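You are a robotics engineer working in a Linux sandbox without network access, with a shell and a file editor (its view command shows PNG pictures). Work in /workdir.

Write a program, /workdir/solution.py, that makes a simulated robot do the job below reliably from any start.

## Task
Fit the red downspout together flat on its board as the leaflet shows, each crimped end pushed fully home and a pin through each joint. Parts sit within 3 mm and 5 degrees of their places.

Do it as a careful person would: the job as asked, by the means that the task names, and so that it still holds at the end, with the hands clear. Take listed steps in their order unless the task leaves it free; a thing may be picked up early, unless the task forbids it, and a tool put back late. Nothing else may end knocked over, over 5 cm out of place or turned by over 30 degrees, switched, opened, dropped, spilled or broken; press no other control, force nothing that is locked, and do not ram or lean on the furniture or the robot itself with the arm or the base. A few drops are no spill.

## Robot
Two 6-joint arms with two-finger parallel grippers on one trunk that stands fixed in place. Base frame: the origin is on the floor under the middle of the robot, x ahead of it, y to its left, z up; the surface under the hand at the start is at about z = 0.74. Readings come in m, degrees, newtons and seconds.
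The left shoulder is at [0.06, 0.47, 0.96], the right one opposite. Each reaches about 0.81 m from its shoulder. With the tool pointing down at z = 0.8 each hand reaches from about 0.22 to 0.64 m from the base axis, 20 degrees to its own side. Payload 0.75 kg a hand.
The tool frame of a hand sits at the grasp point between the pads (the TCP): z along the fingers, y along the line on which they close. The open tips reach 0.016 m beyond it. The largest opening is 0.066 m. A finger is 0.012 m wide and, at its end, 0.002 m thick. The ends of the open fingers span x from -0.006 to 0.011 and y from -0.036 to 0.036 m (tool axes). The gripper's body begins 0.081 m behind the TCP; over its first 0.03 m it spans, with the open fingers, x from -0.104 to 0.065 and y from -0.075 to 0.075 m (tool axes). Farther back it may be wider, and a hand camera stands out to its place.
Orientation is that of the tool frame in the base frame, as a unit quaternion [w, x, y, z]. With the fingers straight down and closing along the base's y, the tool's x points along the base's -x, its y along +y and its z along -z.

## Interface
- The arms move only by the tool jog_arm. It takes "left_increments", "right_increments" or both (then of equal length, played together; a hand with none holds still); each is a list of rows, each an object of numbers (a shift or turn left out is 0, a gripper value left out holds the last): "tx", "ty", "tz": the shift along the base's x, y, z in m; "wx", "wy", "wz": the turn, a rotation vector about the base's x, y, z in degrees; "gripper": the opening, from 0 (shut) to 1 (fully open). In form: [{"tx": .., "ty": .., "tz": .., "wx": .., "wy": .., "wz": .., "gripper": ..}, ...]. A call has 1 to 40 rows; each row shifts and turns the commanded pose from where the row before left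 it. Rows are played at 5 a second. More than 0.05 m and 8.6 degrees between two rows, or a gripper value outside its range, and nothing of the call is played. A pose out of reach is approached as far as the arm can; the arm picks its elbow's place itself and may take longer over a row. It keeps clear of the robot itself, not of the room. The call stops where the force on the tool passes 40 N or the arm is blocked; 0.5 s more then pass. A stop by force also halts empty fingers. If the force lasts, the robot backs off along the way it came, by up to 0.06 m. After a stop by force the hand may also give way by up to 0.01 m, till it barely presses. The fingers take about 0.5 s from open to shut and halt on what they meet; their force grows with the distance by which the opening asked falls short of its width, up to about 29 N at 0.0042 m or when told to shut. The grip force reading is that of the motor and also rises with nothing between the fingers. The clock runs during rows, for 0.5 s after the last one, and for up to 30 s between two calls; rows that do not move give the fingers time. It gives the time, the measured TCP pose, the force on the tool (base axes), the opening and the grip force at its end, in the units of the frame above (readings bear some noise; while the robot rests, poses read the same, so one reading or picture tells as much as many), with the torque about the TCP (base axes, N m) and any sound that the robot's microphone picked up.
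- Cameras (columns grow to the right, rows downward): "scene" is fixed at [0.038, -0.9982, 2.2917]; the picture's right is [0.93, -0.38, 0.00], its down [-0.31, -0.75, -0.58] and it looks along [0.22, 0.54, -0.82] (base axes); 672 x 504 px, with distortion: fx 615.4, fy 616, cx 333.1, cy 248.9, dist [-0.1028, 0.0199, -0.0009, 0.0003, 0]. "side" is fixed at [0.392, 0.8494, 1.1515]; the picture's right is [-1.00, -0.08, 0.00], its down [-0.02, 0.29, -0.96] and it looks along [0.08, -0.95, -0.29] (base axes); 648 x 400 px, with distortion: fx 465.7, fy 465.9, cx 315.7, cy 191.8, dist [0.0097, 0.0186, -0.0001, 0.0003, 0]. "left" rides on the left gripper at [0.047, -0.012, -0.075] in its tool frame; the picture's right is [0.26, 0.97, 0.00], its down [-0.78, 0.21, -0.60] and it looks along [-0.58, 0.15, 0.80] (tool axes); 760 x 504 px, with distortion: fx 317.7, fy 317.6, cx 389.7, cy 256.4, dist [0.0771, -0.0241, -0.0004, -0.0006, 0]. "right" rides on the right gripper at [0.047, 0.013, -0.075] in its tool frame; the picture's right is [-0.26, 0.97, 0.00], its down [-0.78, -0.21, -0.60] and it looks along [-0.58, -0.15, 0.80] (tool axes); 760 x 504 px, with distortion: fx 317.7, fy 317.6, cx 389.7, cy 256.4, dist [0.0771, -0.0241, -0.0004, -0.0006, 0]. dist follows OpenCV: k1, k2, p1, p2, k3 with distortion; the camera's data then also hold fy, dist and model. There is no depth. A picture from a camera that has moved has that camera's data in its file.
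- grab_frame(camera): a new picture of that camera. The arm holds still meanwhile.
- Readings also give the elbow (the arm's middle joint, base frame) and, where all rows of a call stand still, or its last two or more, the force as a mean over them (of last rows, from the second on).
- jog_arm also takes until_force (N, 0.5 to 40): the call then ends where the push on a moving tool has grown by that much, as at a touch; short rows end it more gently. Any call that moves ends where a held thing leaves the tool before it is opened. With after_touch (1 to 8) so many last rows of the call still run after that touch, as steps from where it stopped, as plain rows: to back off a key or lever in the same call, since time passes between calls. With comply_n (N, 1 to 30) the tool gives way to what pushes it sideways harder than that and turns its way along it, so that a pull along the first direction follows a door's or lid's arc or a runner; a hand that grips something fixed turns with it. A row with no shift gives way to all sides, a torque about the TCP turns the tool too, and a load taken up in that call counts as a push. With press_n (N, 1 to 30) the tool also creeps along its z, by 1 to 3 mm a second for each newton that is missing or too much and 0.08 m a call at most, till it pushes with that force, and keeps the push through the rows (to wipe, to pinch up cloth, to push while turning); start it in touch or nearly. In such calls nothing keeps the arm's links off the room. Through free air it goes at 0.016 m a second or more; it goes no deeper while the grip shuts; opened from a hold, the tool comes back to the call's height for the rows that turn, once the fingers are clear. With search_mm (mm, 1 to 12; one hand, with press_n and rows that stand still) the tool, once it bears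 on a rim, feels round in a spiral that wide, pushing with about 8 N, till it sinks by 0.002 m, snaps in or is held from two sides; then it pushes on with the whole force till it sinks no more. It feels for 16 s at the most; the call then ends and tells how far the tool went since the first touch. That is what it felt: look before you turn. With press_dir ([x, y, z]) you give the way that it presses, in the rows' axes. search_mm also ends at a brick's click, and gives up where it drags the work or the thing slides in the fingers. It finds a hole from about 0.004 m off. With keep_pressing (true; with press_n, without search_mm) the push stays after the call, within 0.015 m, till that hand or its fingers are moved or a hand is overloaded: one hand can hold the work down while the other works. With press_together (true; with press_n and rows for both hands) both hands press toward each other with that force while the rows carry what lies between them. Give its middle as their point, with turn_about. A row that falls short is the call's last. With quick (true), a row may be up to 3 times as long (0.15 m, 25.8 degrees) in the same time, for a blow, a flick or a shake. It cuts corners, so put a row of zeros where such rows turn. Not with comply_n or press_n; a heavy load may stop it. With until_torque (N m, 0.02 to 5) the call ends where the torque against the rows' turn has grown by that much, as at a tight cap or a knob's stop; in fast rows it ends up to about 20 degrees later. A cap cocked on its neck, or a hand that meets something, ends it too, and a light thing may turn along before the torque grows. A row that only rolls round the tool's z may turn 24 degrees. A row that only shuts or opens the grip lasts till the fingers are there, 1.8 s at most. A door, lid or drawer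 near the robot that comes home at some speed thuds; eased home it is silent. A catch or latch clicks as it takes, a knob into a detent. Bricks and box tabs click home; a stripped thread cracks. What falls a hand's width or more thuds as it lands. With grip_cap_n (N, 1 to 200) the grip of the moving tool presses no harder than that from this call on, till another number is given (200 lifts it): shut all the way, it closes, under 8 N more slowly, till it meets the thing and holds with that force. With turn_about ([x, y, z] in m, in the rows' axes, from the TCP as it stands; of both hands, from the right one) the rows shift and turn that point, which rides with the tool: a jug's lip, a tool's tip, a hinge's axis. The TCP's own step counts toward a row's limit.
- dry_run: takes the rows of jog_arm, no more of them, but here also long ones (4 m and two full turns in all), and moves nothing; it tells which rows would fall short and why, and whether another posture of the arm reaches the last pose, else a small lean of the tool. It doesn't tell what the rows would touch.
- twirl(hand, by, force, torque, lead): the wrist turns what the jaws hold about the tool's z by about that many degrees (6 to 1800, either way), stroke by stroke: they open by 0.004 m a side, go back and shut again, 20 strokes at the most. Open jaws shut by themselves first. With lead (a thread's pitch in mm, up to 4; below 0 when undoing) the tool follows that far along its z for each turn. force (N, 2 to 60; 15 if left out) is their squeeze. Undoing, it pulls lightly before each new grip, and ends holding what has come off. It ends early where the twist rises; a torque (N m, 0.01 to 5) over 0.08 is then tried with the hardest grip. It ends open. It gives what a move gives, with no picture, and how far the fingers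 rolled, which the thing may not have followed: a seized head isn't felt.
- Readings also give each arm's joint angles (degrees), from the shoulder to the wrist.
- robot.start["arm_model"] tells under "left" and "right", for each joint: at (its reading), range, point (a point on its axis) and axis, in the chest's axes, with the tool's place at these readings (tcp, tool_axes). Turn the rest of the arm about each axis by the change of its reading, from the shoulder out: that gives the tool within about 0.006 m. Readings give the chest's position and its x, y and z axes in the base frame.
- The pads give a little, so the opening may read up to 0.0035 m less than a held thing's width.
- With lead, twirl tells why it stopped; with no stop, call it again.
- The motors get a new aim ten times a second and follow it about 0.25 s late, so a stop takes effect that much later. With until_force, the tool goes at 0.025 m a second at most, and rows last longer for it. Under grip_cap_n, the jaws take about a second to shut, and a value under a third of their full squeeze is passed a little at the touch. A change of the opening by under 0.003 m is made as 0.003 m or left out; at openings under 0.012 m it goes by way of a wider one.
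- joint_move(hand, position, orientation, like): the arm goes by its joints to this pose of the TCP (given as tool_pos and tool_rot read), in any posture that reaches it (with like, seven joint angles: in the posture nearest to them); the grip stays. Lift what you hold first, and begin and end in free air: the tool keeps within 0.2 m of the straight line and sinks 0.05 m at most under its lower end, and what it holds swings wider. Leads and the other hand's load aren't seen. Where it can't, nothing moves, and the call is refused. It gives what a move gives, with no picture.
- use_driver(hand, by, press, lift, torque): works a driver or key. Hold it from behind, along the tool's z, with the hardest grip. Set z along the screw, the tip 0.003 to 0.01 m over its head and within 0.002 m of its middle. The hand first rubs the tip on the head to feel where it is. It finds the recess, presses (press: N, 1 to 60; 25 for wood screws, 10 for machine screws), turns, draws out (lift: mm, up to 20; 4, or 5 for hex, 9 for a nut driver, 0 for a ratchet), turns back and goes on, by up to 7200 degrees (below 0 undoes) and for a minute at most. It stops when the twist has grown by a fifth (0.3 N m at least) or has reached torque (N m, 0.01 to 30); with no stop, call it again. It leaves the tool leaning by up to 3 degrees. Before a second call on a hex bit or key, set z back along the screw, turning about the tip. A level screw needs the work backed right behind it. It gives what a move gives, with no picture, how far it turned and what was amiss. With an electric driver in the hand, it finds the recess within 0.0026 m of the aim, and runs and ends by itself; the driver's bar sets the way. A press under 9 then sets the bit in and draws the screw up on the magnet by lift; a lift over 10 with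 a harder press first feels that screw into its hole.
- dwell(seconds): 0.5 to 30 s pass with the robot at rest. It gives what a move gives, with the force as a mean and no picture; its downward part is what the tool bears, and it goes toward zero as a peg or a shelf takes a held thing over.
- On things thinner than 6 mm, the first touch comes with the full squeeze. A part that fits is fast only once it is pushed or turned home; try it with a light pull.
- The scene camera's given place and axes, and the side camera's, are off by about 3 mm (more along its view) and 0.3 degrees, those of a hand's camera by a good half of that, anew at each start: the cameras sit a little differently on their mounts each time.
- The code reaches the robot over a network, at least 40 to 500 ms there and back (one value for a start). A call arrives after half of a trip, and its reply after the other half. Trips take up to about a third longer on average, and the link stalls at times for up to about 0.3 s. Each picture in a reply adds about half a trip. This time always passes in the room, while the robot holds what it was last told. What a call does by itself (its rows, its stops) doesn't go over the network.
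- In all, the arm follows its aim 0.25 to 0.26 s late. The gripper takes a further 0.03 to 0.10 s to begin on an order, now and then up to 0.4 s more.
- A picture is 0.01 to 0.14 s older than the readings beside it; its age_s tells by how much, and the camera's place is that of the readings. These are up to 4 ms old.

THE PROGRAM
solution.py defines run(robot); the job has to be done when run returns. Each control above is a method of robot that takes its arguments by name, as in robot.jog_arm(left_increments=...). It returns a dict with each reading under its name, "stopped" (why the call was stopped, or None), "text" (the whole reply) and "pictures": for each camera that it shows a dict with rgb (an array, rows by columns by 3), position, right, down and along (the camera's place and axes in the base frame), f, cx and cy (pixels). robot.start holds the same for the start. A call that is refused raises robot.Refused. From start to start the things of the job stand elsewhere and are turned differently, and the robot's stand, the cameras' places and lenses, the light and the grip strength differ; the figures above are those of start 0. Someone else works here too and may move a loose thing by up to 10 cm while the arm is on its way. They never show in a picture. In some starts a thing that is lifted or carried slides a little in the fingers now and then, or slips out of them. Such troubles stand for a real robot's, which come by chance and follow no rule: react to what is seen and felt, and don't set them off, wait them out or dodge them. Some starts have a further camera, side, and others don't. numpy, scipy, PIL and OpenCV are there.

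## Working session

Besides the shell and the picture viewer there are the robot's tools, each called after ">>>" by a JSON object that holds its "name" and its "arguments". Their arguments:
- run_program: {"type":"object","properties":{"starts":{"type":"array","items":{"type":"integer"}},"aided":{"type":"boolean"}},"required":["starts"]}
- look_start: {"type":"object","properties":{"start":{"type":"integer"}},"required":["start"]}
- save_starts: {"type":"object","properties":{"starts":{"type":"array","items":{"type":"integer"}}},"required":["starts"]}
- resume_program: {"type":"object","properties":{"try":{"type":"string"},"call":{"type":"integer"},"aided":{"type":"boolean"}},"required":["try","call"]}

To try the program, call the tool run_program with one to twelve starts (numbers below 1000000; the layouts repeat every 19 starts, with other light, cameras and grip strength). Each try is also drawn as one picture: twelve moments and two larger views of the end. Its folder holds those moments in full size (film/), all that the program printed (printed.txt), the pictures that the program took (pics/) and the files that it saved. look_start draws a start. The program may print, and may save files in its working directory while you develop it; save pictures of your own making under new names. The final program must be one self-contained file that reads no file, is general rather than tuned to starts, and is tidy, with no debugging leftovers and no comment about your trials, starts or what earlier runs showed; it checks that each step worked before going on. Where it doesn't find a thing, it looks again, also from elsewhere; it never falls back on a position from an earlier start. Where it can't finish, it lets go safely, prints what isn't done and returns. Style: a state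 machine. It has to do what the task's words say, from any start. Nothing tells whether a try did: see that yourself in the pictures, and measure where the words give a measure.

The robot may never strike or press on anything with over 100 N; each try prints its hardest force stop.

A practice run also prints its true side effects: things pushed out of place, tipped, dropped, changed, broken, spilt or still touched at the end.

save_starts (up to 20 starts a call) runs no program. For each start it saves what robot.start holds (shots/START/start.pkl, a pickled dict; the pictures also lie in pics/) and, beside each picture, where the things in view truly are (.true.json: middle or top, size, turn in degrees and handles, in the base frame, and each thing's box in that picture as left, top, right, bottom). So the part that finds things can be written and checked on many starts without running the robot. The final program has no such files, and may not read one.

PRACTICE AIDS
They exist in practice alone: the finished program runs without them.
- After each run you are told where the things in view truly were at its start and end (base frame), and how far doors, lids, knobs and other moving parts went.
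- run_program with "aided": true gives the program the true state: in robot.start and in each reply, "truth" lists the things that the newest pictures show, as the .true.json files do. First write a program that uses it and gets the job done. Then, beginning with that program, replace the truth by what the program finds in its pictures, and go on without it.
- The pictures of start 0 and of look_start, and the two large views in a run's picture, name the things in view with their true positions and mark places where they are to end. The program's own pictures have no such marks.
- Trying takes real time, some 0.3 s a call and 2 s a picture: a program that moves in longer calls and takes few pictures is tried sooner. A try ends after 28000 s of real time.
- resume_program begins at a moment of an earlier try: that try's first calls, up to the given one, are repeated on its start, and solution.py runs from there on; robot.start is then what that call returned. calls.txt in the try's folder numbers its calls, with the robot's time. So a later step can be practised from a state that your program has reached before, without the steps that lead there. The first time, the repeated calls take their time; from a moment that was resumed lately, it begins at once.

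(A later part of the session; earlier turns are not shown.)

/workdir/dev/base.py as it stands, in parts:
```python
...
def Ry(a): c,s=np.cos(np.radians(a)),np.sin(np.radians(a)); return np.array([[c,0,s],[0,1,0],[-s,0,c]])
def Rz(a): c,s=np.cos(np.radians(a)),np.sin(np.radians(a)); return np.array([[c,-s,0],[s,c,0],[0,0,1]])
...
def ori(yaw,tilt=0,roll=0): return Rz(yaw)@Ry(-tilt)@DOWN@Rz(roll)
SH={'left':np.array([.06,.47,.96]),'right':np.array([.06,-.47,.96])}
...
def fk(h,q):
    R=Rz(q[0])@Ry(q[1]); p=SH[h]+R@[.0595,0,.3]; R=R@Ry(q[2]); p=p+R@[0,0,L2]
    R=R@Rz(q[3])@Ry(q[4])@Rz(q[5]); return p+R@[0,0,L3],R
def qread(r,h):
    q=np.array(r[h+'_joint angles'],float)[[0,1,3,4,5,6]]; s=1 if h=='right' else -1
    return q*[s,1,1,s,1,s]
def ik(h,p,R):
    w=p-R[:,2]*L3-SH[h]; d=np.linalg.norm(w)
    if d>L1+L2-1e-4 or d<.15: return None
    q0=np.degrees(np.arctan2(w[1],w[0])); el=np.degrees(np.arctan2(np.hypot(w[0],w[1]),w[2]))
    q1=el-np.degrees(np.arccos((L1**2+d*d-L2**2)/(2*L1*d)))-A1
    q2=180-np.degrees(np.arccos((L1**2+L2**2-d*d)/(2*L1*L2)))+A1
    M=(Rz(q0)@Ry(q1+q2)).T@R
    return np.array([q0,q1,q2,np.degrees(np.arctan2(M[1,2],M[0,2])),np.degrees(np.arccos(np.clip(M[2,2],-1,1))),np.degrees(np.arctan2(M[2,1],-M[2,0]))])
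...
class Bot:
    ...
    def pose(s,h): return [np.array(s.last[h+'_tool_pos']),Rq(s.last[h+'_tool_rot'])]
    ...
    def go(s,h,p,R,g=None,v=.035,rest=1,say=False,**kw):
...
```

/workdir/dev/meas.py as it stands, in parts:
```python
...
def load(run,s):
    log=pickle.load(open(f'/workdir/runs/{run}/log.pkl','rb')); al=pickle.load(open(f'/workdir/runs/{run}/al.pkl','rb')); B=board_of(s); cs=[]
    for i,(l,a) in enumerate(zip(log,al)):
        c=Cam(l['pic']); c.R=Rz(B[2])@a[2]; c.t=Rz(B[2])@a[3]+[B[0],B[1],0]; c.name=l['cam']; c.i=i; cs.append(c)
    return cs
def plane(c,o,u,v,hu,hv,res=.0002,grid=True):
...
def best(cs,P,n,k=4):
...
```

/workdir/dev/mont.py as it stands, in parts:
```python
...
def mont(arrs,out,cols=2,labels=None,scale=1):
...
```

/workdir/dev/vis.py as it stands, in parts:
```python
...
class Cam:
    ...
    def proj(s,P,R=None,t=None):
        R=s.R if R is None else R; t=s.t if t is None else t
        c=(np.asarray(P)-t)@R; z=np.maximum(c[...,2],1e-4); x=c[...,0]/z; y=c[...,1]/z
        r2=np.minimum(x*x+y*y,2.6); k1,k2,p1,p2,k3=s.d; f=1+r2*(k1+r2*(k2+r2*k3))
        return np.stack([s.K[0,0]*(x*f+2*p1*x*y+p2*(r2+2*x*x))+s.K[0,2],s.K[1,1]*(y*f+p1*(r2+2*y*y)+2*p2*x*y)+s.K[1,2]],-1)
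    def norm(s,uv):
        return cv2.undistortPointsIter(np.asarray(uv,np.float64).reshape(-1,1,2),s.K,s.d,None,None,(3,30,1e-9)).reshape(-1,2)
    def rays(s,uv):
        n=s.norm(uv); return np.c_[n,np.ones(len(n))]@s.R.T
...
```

View /workdir/tmp/a.png

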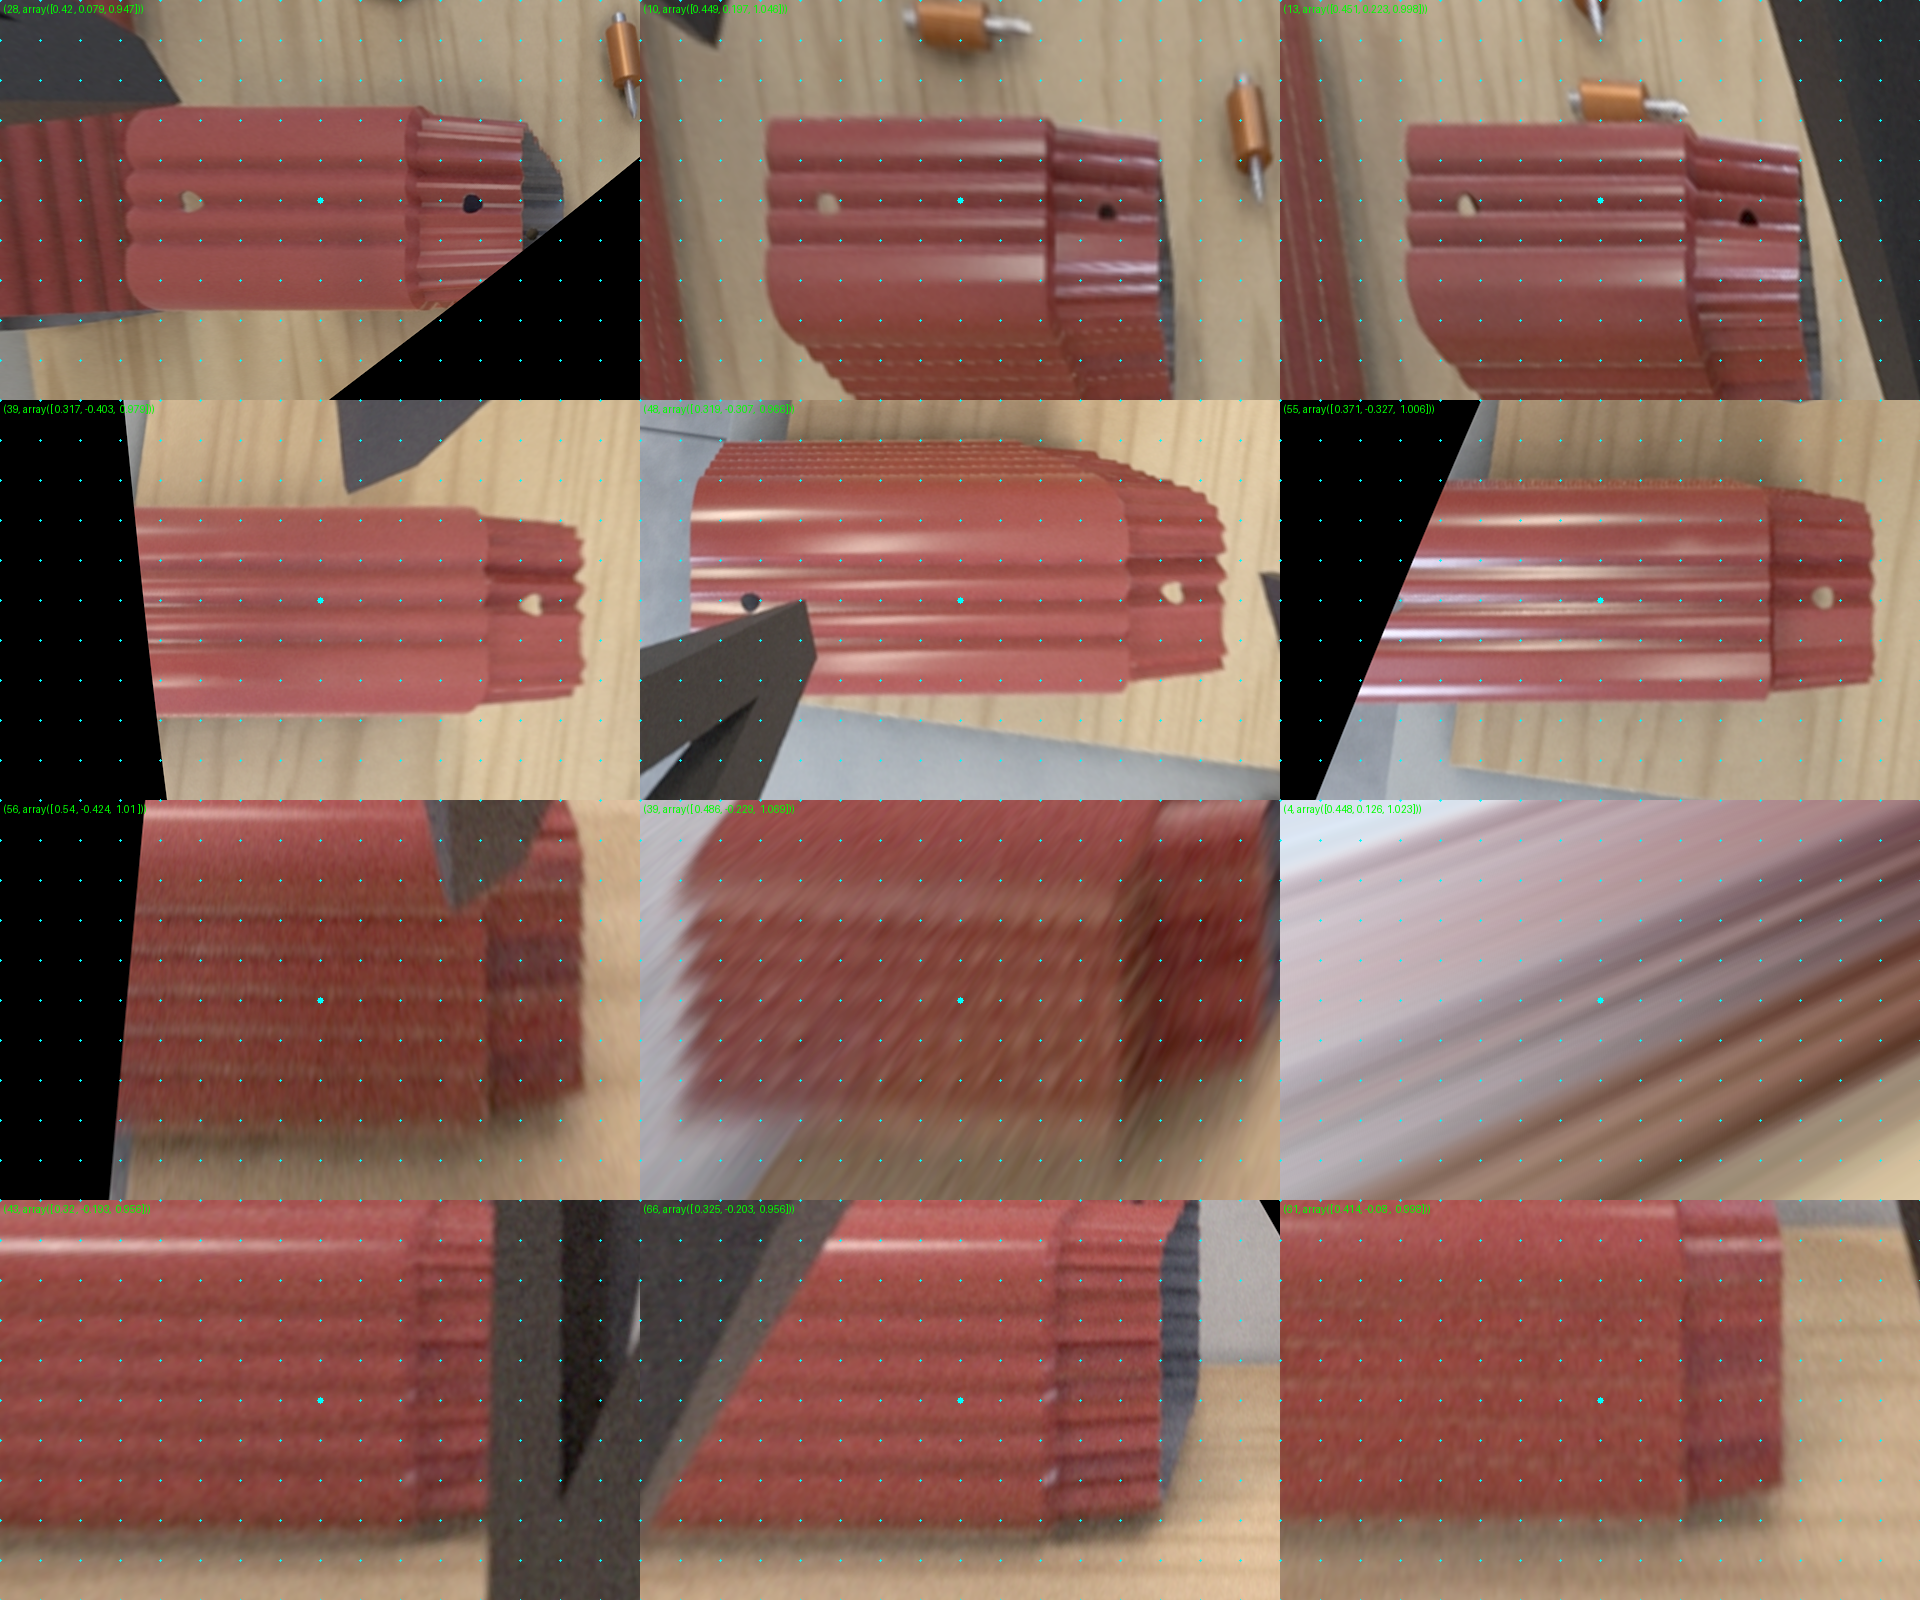

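View /workdir/tmp/b.png

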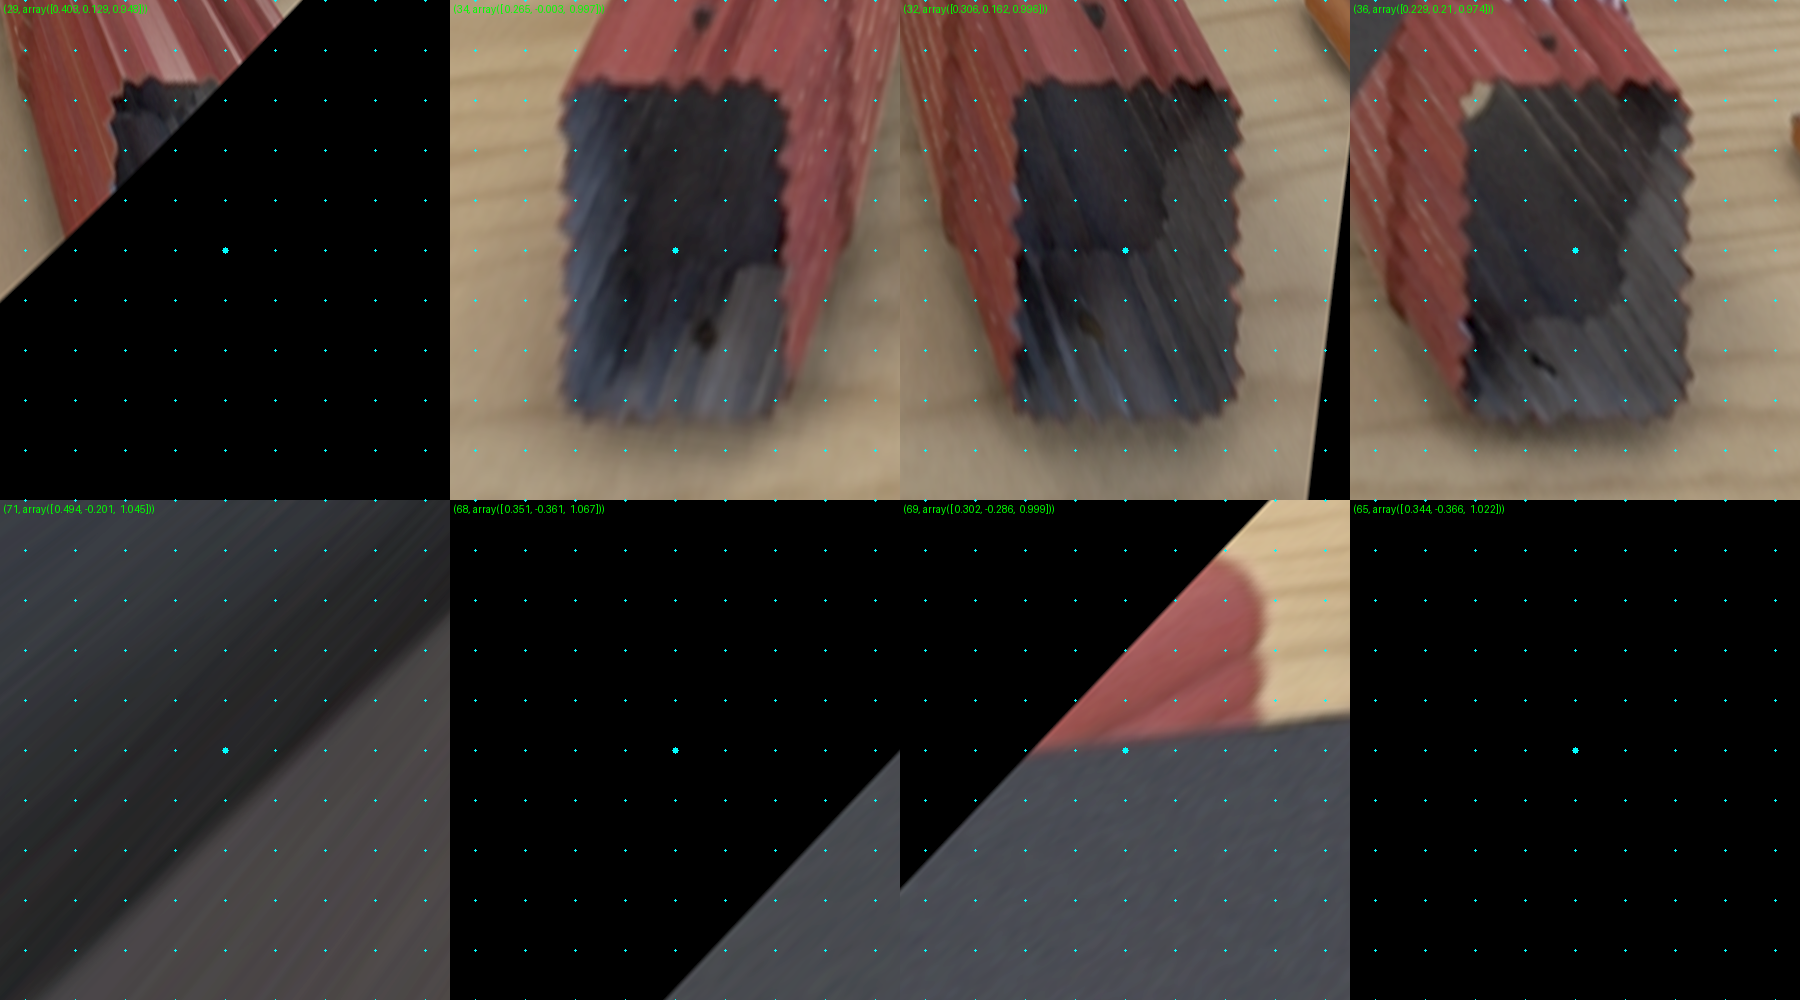

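```bash
cd /workdir; cat > tmp/t.py <<'E'
import sys; sys.path.insert(0,'/workdir/dev')
from meas import *
cs=load('004_start9',9)
out=[];lab=[]
def dirs(a): a=np.radians(a); return np.array([np.cos(a),np.sin(a),0]),np.array([-np.sin(a),np.cos(a),0])
for o,y in(([.41,.256],-44),([.45,.147],61),([.349,-.167],157),([.343,-.033],-144),([.411,.062],-178)):
    u,v=dirs(y+90); o=np.r_[o,.7585]
    sc=[]
    for c in cs:
        uv=c.proj(o).round().astype(int); d=c.t-o
        if (uv<30).any() or uv[0]>c.w-30 or uv[1]>c.h-30 or c.rgb[uv[1],uv[0],0]<100: sc.append(0); continue
        sc.append(d[2]**2/np.linalg.norm(d)**3)
    for i in np.argsort(sc)[::-1][:2]: out.append(plane(cs[i],o,u,v,.03,.015,.0001)); lab.append((i,cs[i].t.round(3)))
mont(out,'tmp/a.png',3,lab)
# rack holes by triangulation
obs={k:[] for k in range(5)}
for c in cs[1:]:
    for k in range(5):
        P=np.array([.305,-.145+k*.0425,.770]); uv=c.proj(P)
        if (uv<25).any() or uv[0]>c.w-25 or uv[1]>c.h-25 or np.linalg.norm(c.t-P)>.3: continue
        x,y=uv.round().astype(int); w=c.rgb[y-20:y+21,x-20:x+21].astype(float).sum(2); med=np.median(w)
        if med<250: continue
        n,l,st,ce=cv2.connectedComponentsWithStats((w<med*.55).astype(np.uint8))
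        g=[j for j in range(1,n) if 15<st[j,4]<200 and st[j,0]>0 and st[j,1]>0 and st[j,0]+st[j,2]<41 and st[j,1]+st[j,3]<41]
        if len(g)==1: obs[k].append((c.t,c.rays(ce[g[0]]+[x-20,y-20])[0],np.sqrt(st[g[0],4]/np.pi)*2*((P-c.t)@c.R[:,2])/318))
for k,o in obs.items():
    A=sum(np.eye(3)-np.outer(r,r)/(r@r) for t,r,_ in o); b=sum((np.eye(3)-np.outer(r,r)/(r@r))@t for t,r,_ in o); print(k,len(o),np.linalg.solve(A,b),np.median([a[2] for a in o]))
out=[]
for c in best(cs,[[.305,-.06,.77],[.305,-.16,.77],[.305,.04,.77]],np.array([0,0,1.]),3): out.append(plane(c,[.305,-.06,.77],[0,1,0],[-1,0,0],.13,.04))
mont(out,'tmp/b.png',1)
E
python3 tmp/t.py; python3 - <<'E'
import sys; sys.path.insert(0,'/workdir/dev')
from meas import *
log=pickle.load(open('/workdir/runs/003_start4/log.pkl','rb'))
from PIL import Image
mont([log[i]['pictures'][c]['rgb'][::-1,::-1].copy() for i,c in((0,'left'),(2,'left'),(11,'right'),(3,'left'))],'/workdir/tmp/c.png',2,scale=1.25)
E
```

```text
0 6 [ 0.3058 -0.1383  0.77  ] 0.004965433548531999
1 8 [ 0.3058 -0.0963  0.77  ] 0.004852407196623587
2 9 [ 0.3058 -0.0544  0.77  ] 0.005064816195129699
3 4 [ 0.3058 -0.0124  0.77  ] 0.005420182169903026
4 3 [0.3058 0.0295 0.77  ] 0.004335907692070075
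```

View /workdir/tmp/a.png

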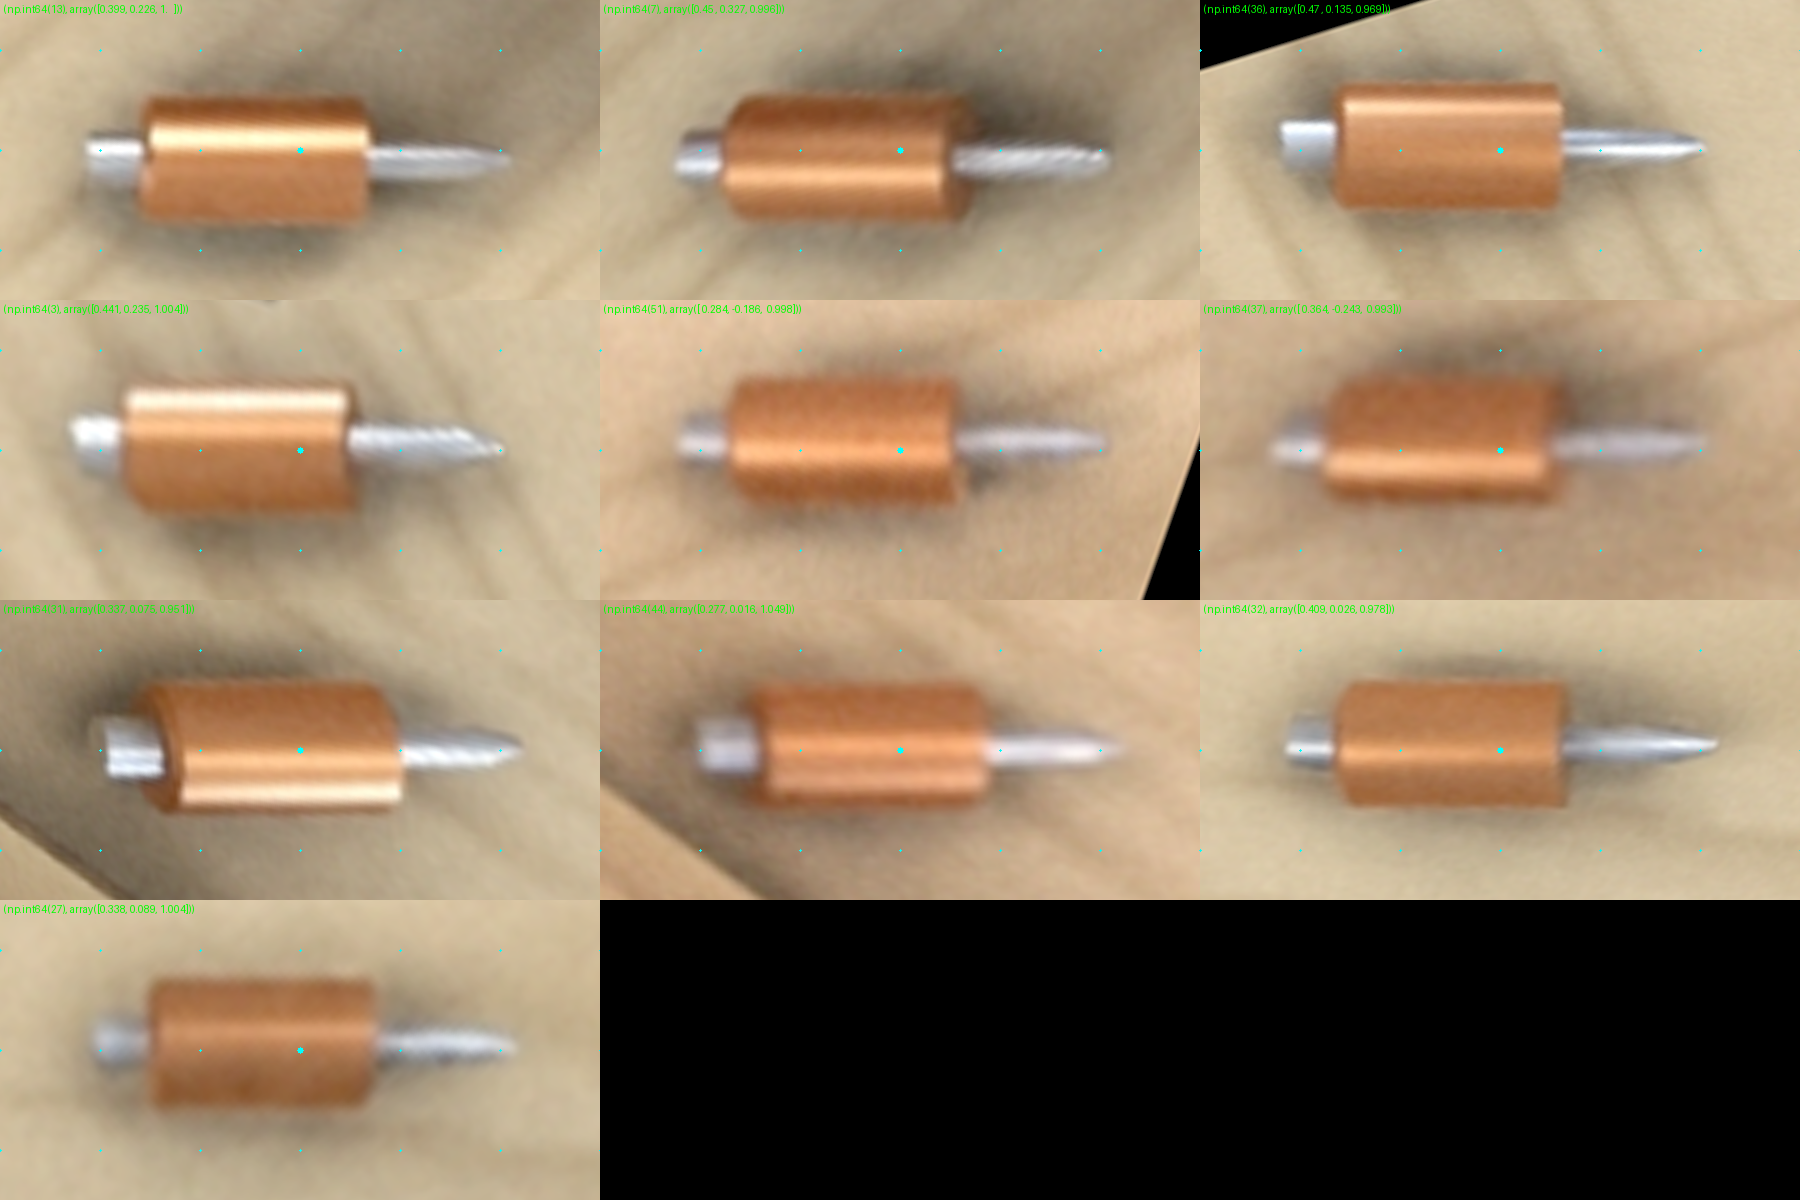

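View /workdir/tmp/b.png

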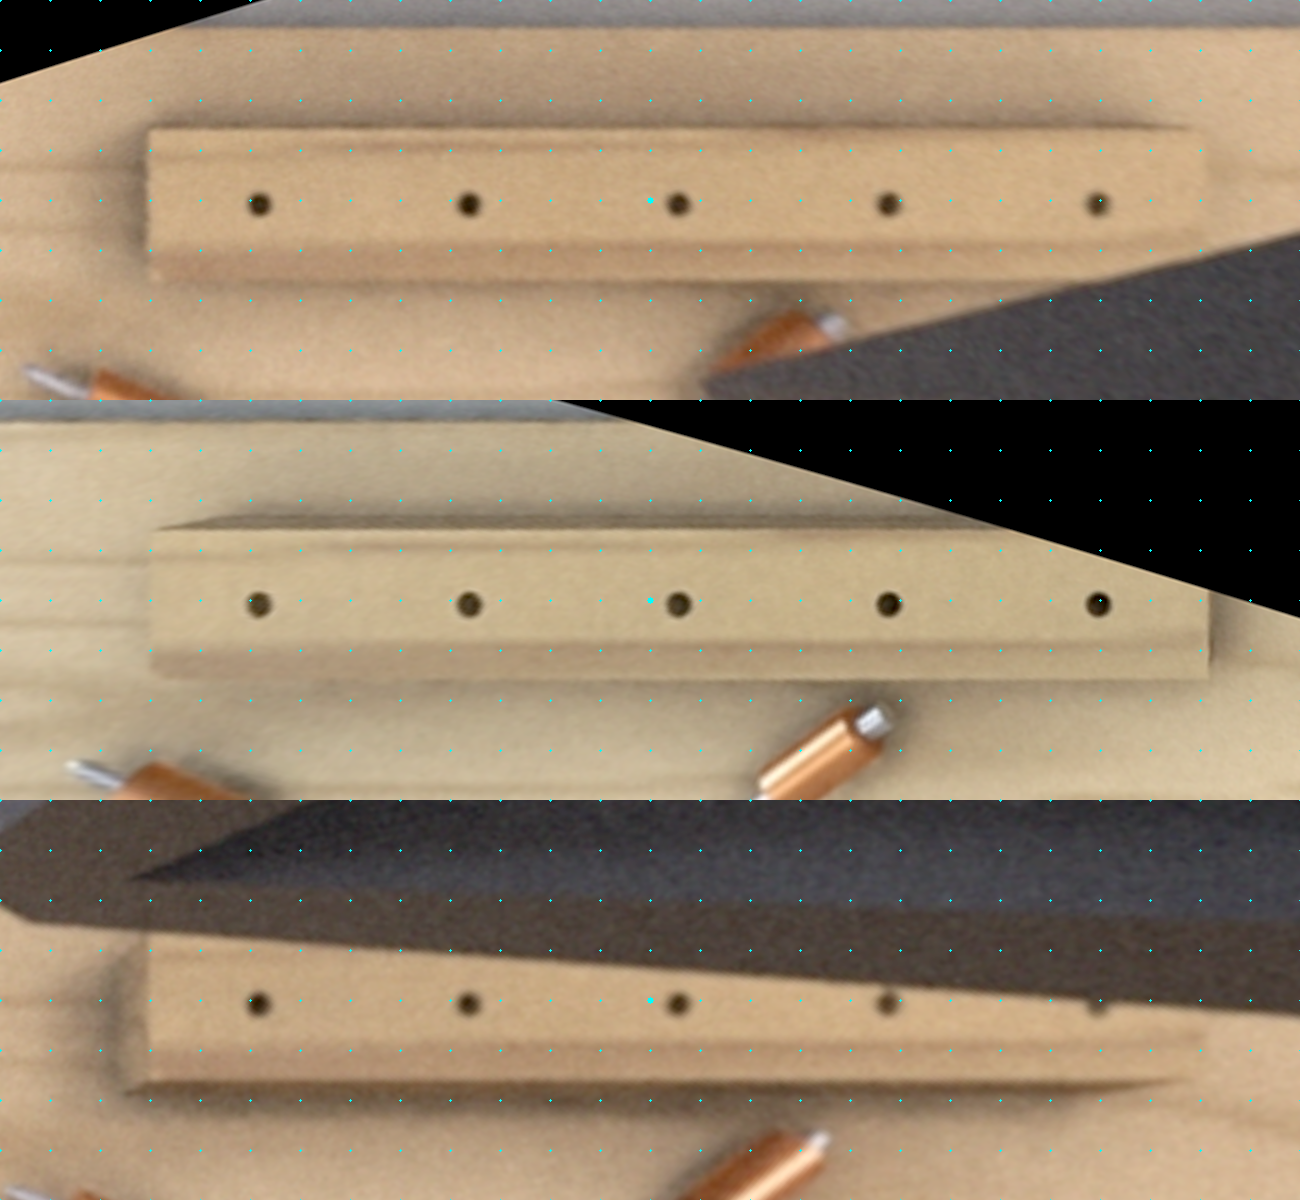

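View /workdir/tmp/c.png

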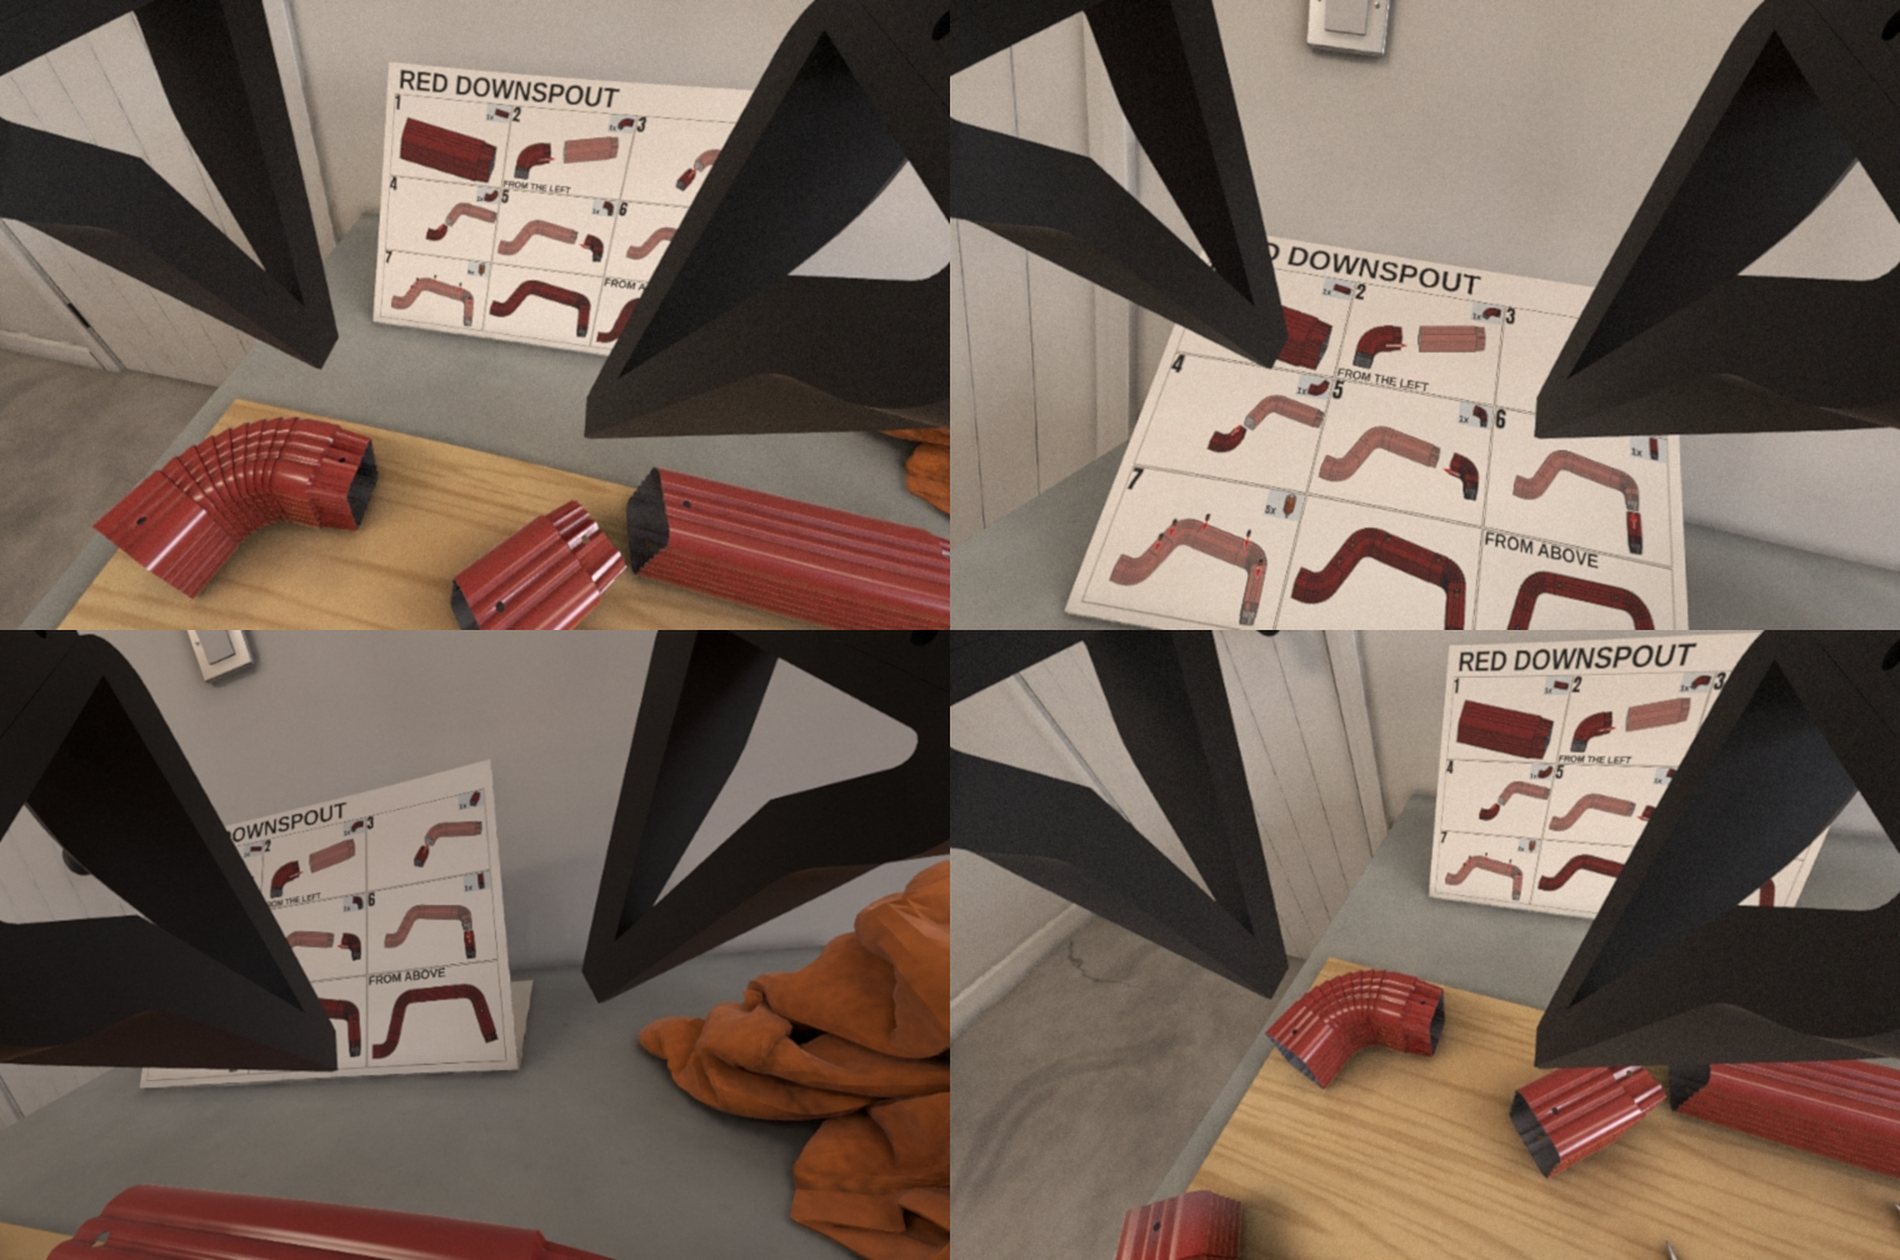

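```bash
cd /workdir; cat > tmp/t.py <<'E'
import sys; sys.path.insert(0,'/workdir/dev')
from base import *
from scipy.spatial.transform import Slerp
def torq(q):
    R=Rz(q[0])@Ry(q[1]); e=R@[.0595,0,.3]; R2=R@Ry(q[2]); w=e+R2@[0,0,.3]; R4=R2@Rz(q[3]); R5=R4@Ry(q[4]); R6=R5@Rz(q[5])
    ms=[(.8,e*.6,1),(.6,e+(w-e)*.55,2),(.9,w+R6@[0,0,.09],5)]
    ax=[np.array([0,0,1.]),R[:,1],R[:,1],R2[:,2],R4[:,1],R5[:,2]]; pt=[0*e,0*e,e,w,w,w]
    return np.array([sum(ax[j]@np.cross(p-pt[j],[0,0,-9.81*m]) for m,p,k in ms if k>=j) for j in range(6)])
for run in('004_start9','004_start14'):
    mv=pickle.load(open(f'runs/{run}/moves.pkl','rb'))
    for h in SH:
        ms=[m for m in mv if m['h']==h]; A=[]
        for a,b in zip(ms,ms[1:]):
            qc=ik(h,*b['cmd']); sl=Slerp([0,1],Rot.from_matrix([a['cmd'][1],b['cmd'][1]]))
            qp=ik(h,a['cmd'][0]*.2+b['cmd'][0]*.8,sl(.8).as_matrix())
            A.append(np.r_[qread(b['r'],h)-qc,qc-qp,torq(qc)])
        A=np.array(A)[:-2]
        print(run,h)
        for j in range(6):
            k=abs(A[:,6+j])>.8; X=np.c_[np.ones(len(A)),np.sign(A[:,6+j]),A[:,12+j]][k]; co=np.linalg.lstsq(X,A[k,j],rcond=None)[0]
            print('  j',j,'bias,fric,grav',co.round(2),'rms',np.std(A[k,j]-X@co).round(2),'mean',A[k,j].mean().round(2),'torque range',A[:,12+j].min().round(1),A[:,12+j].max().round(1), np.sort(A[:,j]).round(1)[::4])
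E
python3 tmp/t.py
```

```text
004_start9 left
  j 0 bias,fric,grav [ 0.33 -0.13  0.  ] rms 0.53 mean 0.33 torque range 0.0 0.0 [-1.4 -0.1  0.1  0.3  0.4  0.4  0.5  0.7  0.8  1.7]
  j 1 bias,fric,grav [-1.61 -0.46  0.17] rms 0.57 mean -0.73 torque range 0.7 8.5 [-1.9 -1.6 -1.2 -1.  -0.8 -0.6 -0.5 -0.1  0.1  1.4]
  j 2 bias,fric,grav [ 3.95 -0.82 -0.88] rms 0.84 mean 1.06 torque range 2.9 3.8 [-2.1 -0.3  0.3  0.5  0.7  1.   1.3  1.8  2.2  3.4]
  j 3 bias,fric,grav [-0.54  0.12  3.1 ] rms 1.01 mean -0.49 torque range -0.1 0.3 [-1.8 -1.4 -1.2 -1.1 -1.1 -0.9 -0.7 -0.4  1.1  1.6]
  j 4 bias,fric,grav [ 0.54 -0.06  2.49] rms 1.08 mean 0.68 torque range -0.3 0.4 [-1.3 -0.7 -0.   0.3  0.4  0.6  0.9  1.4  2.   3.9]
  j 5 bias,fric,grav [ 0.67 -0.11  0.  ] rms 0.88 mean 0.67 torque range -0.0 0.0 [-1.3 -0.2  0.2  0.3  0.5  0.7  0.8  1.3  1.5  3.2]
004_start9 right
  j 0 bias,fric,grav [ 0.05 -0.38  0.  ] rms 0.62 mean 0.06 torque range 0.0 0.0 [-1.  -0.6 -0.4 -0.2 -0.2 -0.1  0.   0.4  0.8  2.3]
  j 1 bias,fric,grav [-1.74 -0.68  0.38] rms 0.61 mean 0.19 torque range 1.6 8.9 [-1.3 -0.7 -0.5 -0.3 -0.1  0.1  0.6  0.9  1.6  2.1]
  j 2 bias,fric,grav [-2.11 -0.46  0.36] rms 1.16 mean -0.85 torque range 3.0 4.0 [-4.1 -2.2 -1.6 -1.3 -1.  -0.7 -0.4  0.2  0.6  1.5]
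  j 3 bias,fric,grav [ 0.42 -0.16  4.24] rms 1.89 mean 0.4 torque range -0.2 0.1 [-5.7 -1.3  0.6  0.9  1.2  1.3  1.4  1.6  1.7  2.2]
  j 4 bias,fric,grav [ 1.52 -0.57 -0.58] rms 1.03 mean 1.49 torque range -0.3 0.4 [-0.9  0.3  0.5  1.   1.5  1.7  2.1  2.5  3.1  4. ]
  j 5 bias,fric,grav [ 0.06 -0.36 -0.  ] rms 1.81 mean 0.11 torque range -0.0 0.0 [-2.4 -1.7 -0.9 -0.6 -0.4 -0.   0.2  0.5  1.1  6.5]
004_start14 left
  j 0 bias,fric,grav [ 0.15 -0.14  0.  ] rms 0.27 mean 0.16 torque range 0.0 0.0 [-0.5 -0.2  0.   0.1  0.2  0.2  0.2  0.4  0.5  0.8]
  j 1 bias,fric,grav [-0.99 -0.51  0.25] rms 0.57 mean 0.42 torque range 1.6 8.6 [-0.5 -0.3 -0.1  0.1  0.2  0.5  0.8  1.1  1.6  2.4]
  j 2 bias,fric,grav [ 5.05 -0.21 -1.56] rms 1.0 mean -0.39 torque range 3.0 3.8 [-3.7 -1.8 -1.  -0.5 -0.3 -0.1  0.1  0.3  0.7  1. ]
  j 3 bias,fric,grav [-0.32 -0.01 -3.61] rms 0.94 mean -0.32 torque range -0.1 0.2 [-1.4 -1.2 -1.  -0.9 -0.9 -0.6 -0.5 -0.3  0.6  2.8]
  j 4 bias,fric,grav [0.74 0.14 0.15] rms 0.97 mean 0.78 torque range -0.3 0.5 [-0.6 -0.2  0.1  0.3  0.4  0.6  1.   1.3  2.5  3.8]
  j 5 bias,fric,grav [ 0.13 -0.13 -0.  ] rms 0.83 mean 0.12 torque range -0.0 0.0 [-2.9 -0.6 -0.3 -0.1  0.1  0.4  0.6  0.7  0.8  1.7]
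004_start14 right
  j 0 bias,fric,grav [-0.57 -0.16  0.  ] rms 0.57 mean -0.56 torque range 0.0 0.0 [-1.5 -1.1 -1.1 -0.9 -0.8 -0.7 -0.5 -0.2  0.1  1.1]
  j 1 bias,fric,grav [-1.4  -0.56  0.24] rms 0.65 mean -0.13 torque range 2.4 9.0 [-1.6 -0.9 -0.7 -0.4 -0.2 -0.1  0.2  0.3  0.7  2.3]
  j 2 bias,fric,grav [-2.53 -0.49  0.71] rms 1.11 mean 0.0 torque range 3.1 3.8 [-3.4 -1.4 -1.  -0.4 -0.1  0.1  0.3  0.6  1.4  3.2]
  j 3 bias,fric,grav [  0.34  -0.8  -27.44] rms 1.43 mean 0.56 torque range -0.1 0.1 [-3.4 -1.8  0.7  1.1  1.3  1.5  1.7  1.9  2.1  2.8]
  j 4 bias,fric,grav [ 1.19 -0.24  0.28] rms 1.2 mean 1.2 torque range -0.2 0.4 [-0.9 -0.1  0.3  0.7  0.8  1.2  1.6  2.   3.   4.1]
  j 5 bias,fric,grav [-0.61 -0.23 -0.  ] rms 1.59 mean -0.58 torque range -0.0 0.0 [-3.4 -2.2 -1.9 -1.4 -0.8 -0.4 -0.1  0.   1.7  3.7]
```

```bash
cd /workdir; cat > dev/x_servo.py <<'E'
def run(robot):
    b=Bot(robot); h='left'
    b.go('right',[.25,-.5,1.05],ori(0))
    p0=np.array([.48,.2,.93]); R0=ori(-30,15)
    b.go(h,p0,R0,rest=0); q0=ik(h,p0,R0)
    def qq(): return (ik(h,*b.pose(h))-q0).round(2)
    print('arrive',qq(),(b.pose(h)[0]-p0)*1e3)
    for i in range(3):
        b.last=robot.dwell(seconds=.5+i); print('dwell',qq(),(b.pose(h)[0]-p0)*1e3)
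    for d in [.25*i for i in range(1,11)]+[2.5-.25*i for i in range(1,17)]+[-1.5+.5*i for i in range(1,7)]:
        b.go(h,*fk(h,q0+d*np.array([1,-1,1,2,2,2])),rest=1); print(d,qq(),(qq()-d*np.array([1,-1,1,2,2,2])).round(2),b.last[h+'_force'],b.last['time_s'])
    for k in range(3):
      for amp in (1,):
        b.go(h,*fk(h,q0+np.random.default_rng(k).uniform(-8,8,6)),rest=0); b.go(h,p0,R0,rest=1); print('plain',qq())
        rows=[]; c=[p0,R0]
        for i,a in enumerate((1,-.85,.7,-.55,.4,-.25,.12,0)):
            t=fk(h,q0+a*np.array([1,-1.2,1.5,2,2,2])); rows+=b.rows(h,*t,n=1); b.cmd[h]=list(t)
        b.last=robot.jog_arm(left_increments=rows+[{}]); print('dither',qq())
    print(robot.dry_run(left_increments=[dict(tx=.3)])['text'])
E
cat dev/base.py dev/x_servo.py > solution.py
```

```text
(no output)
```

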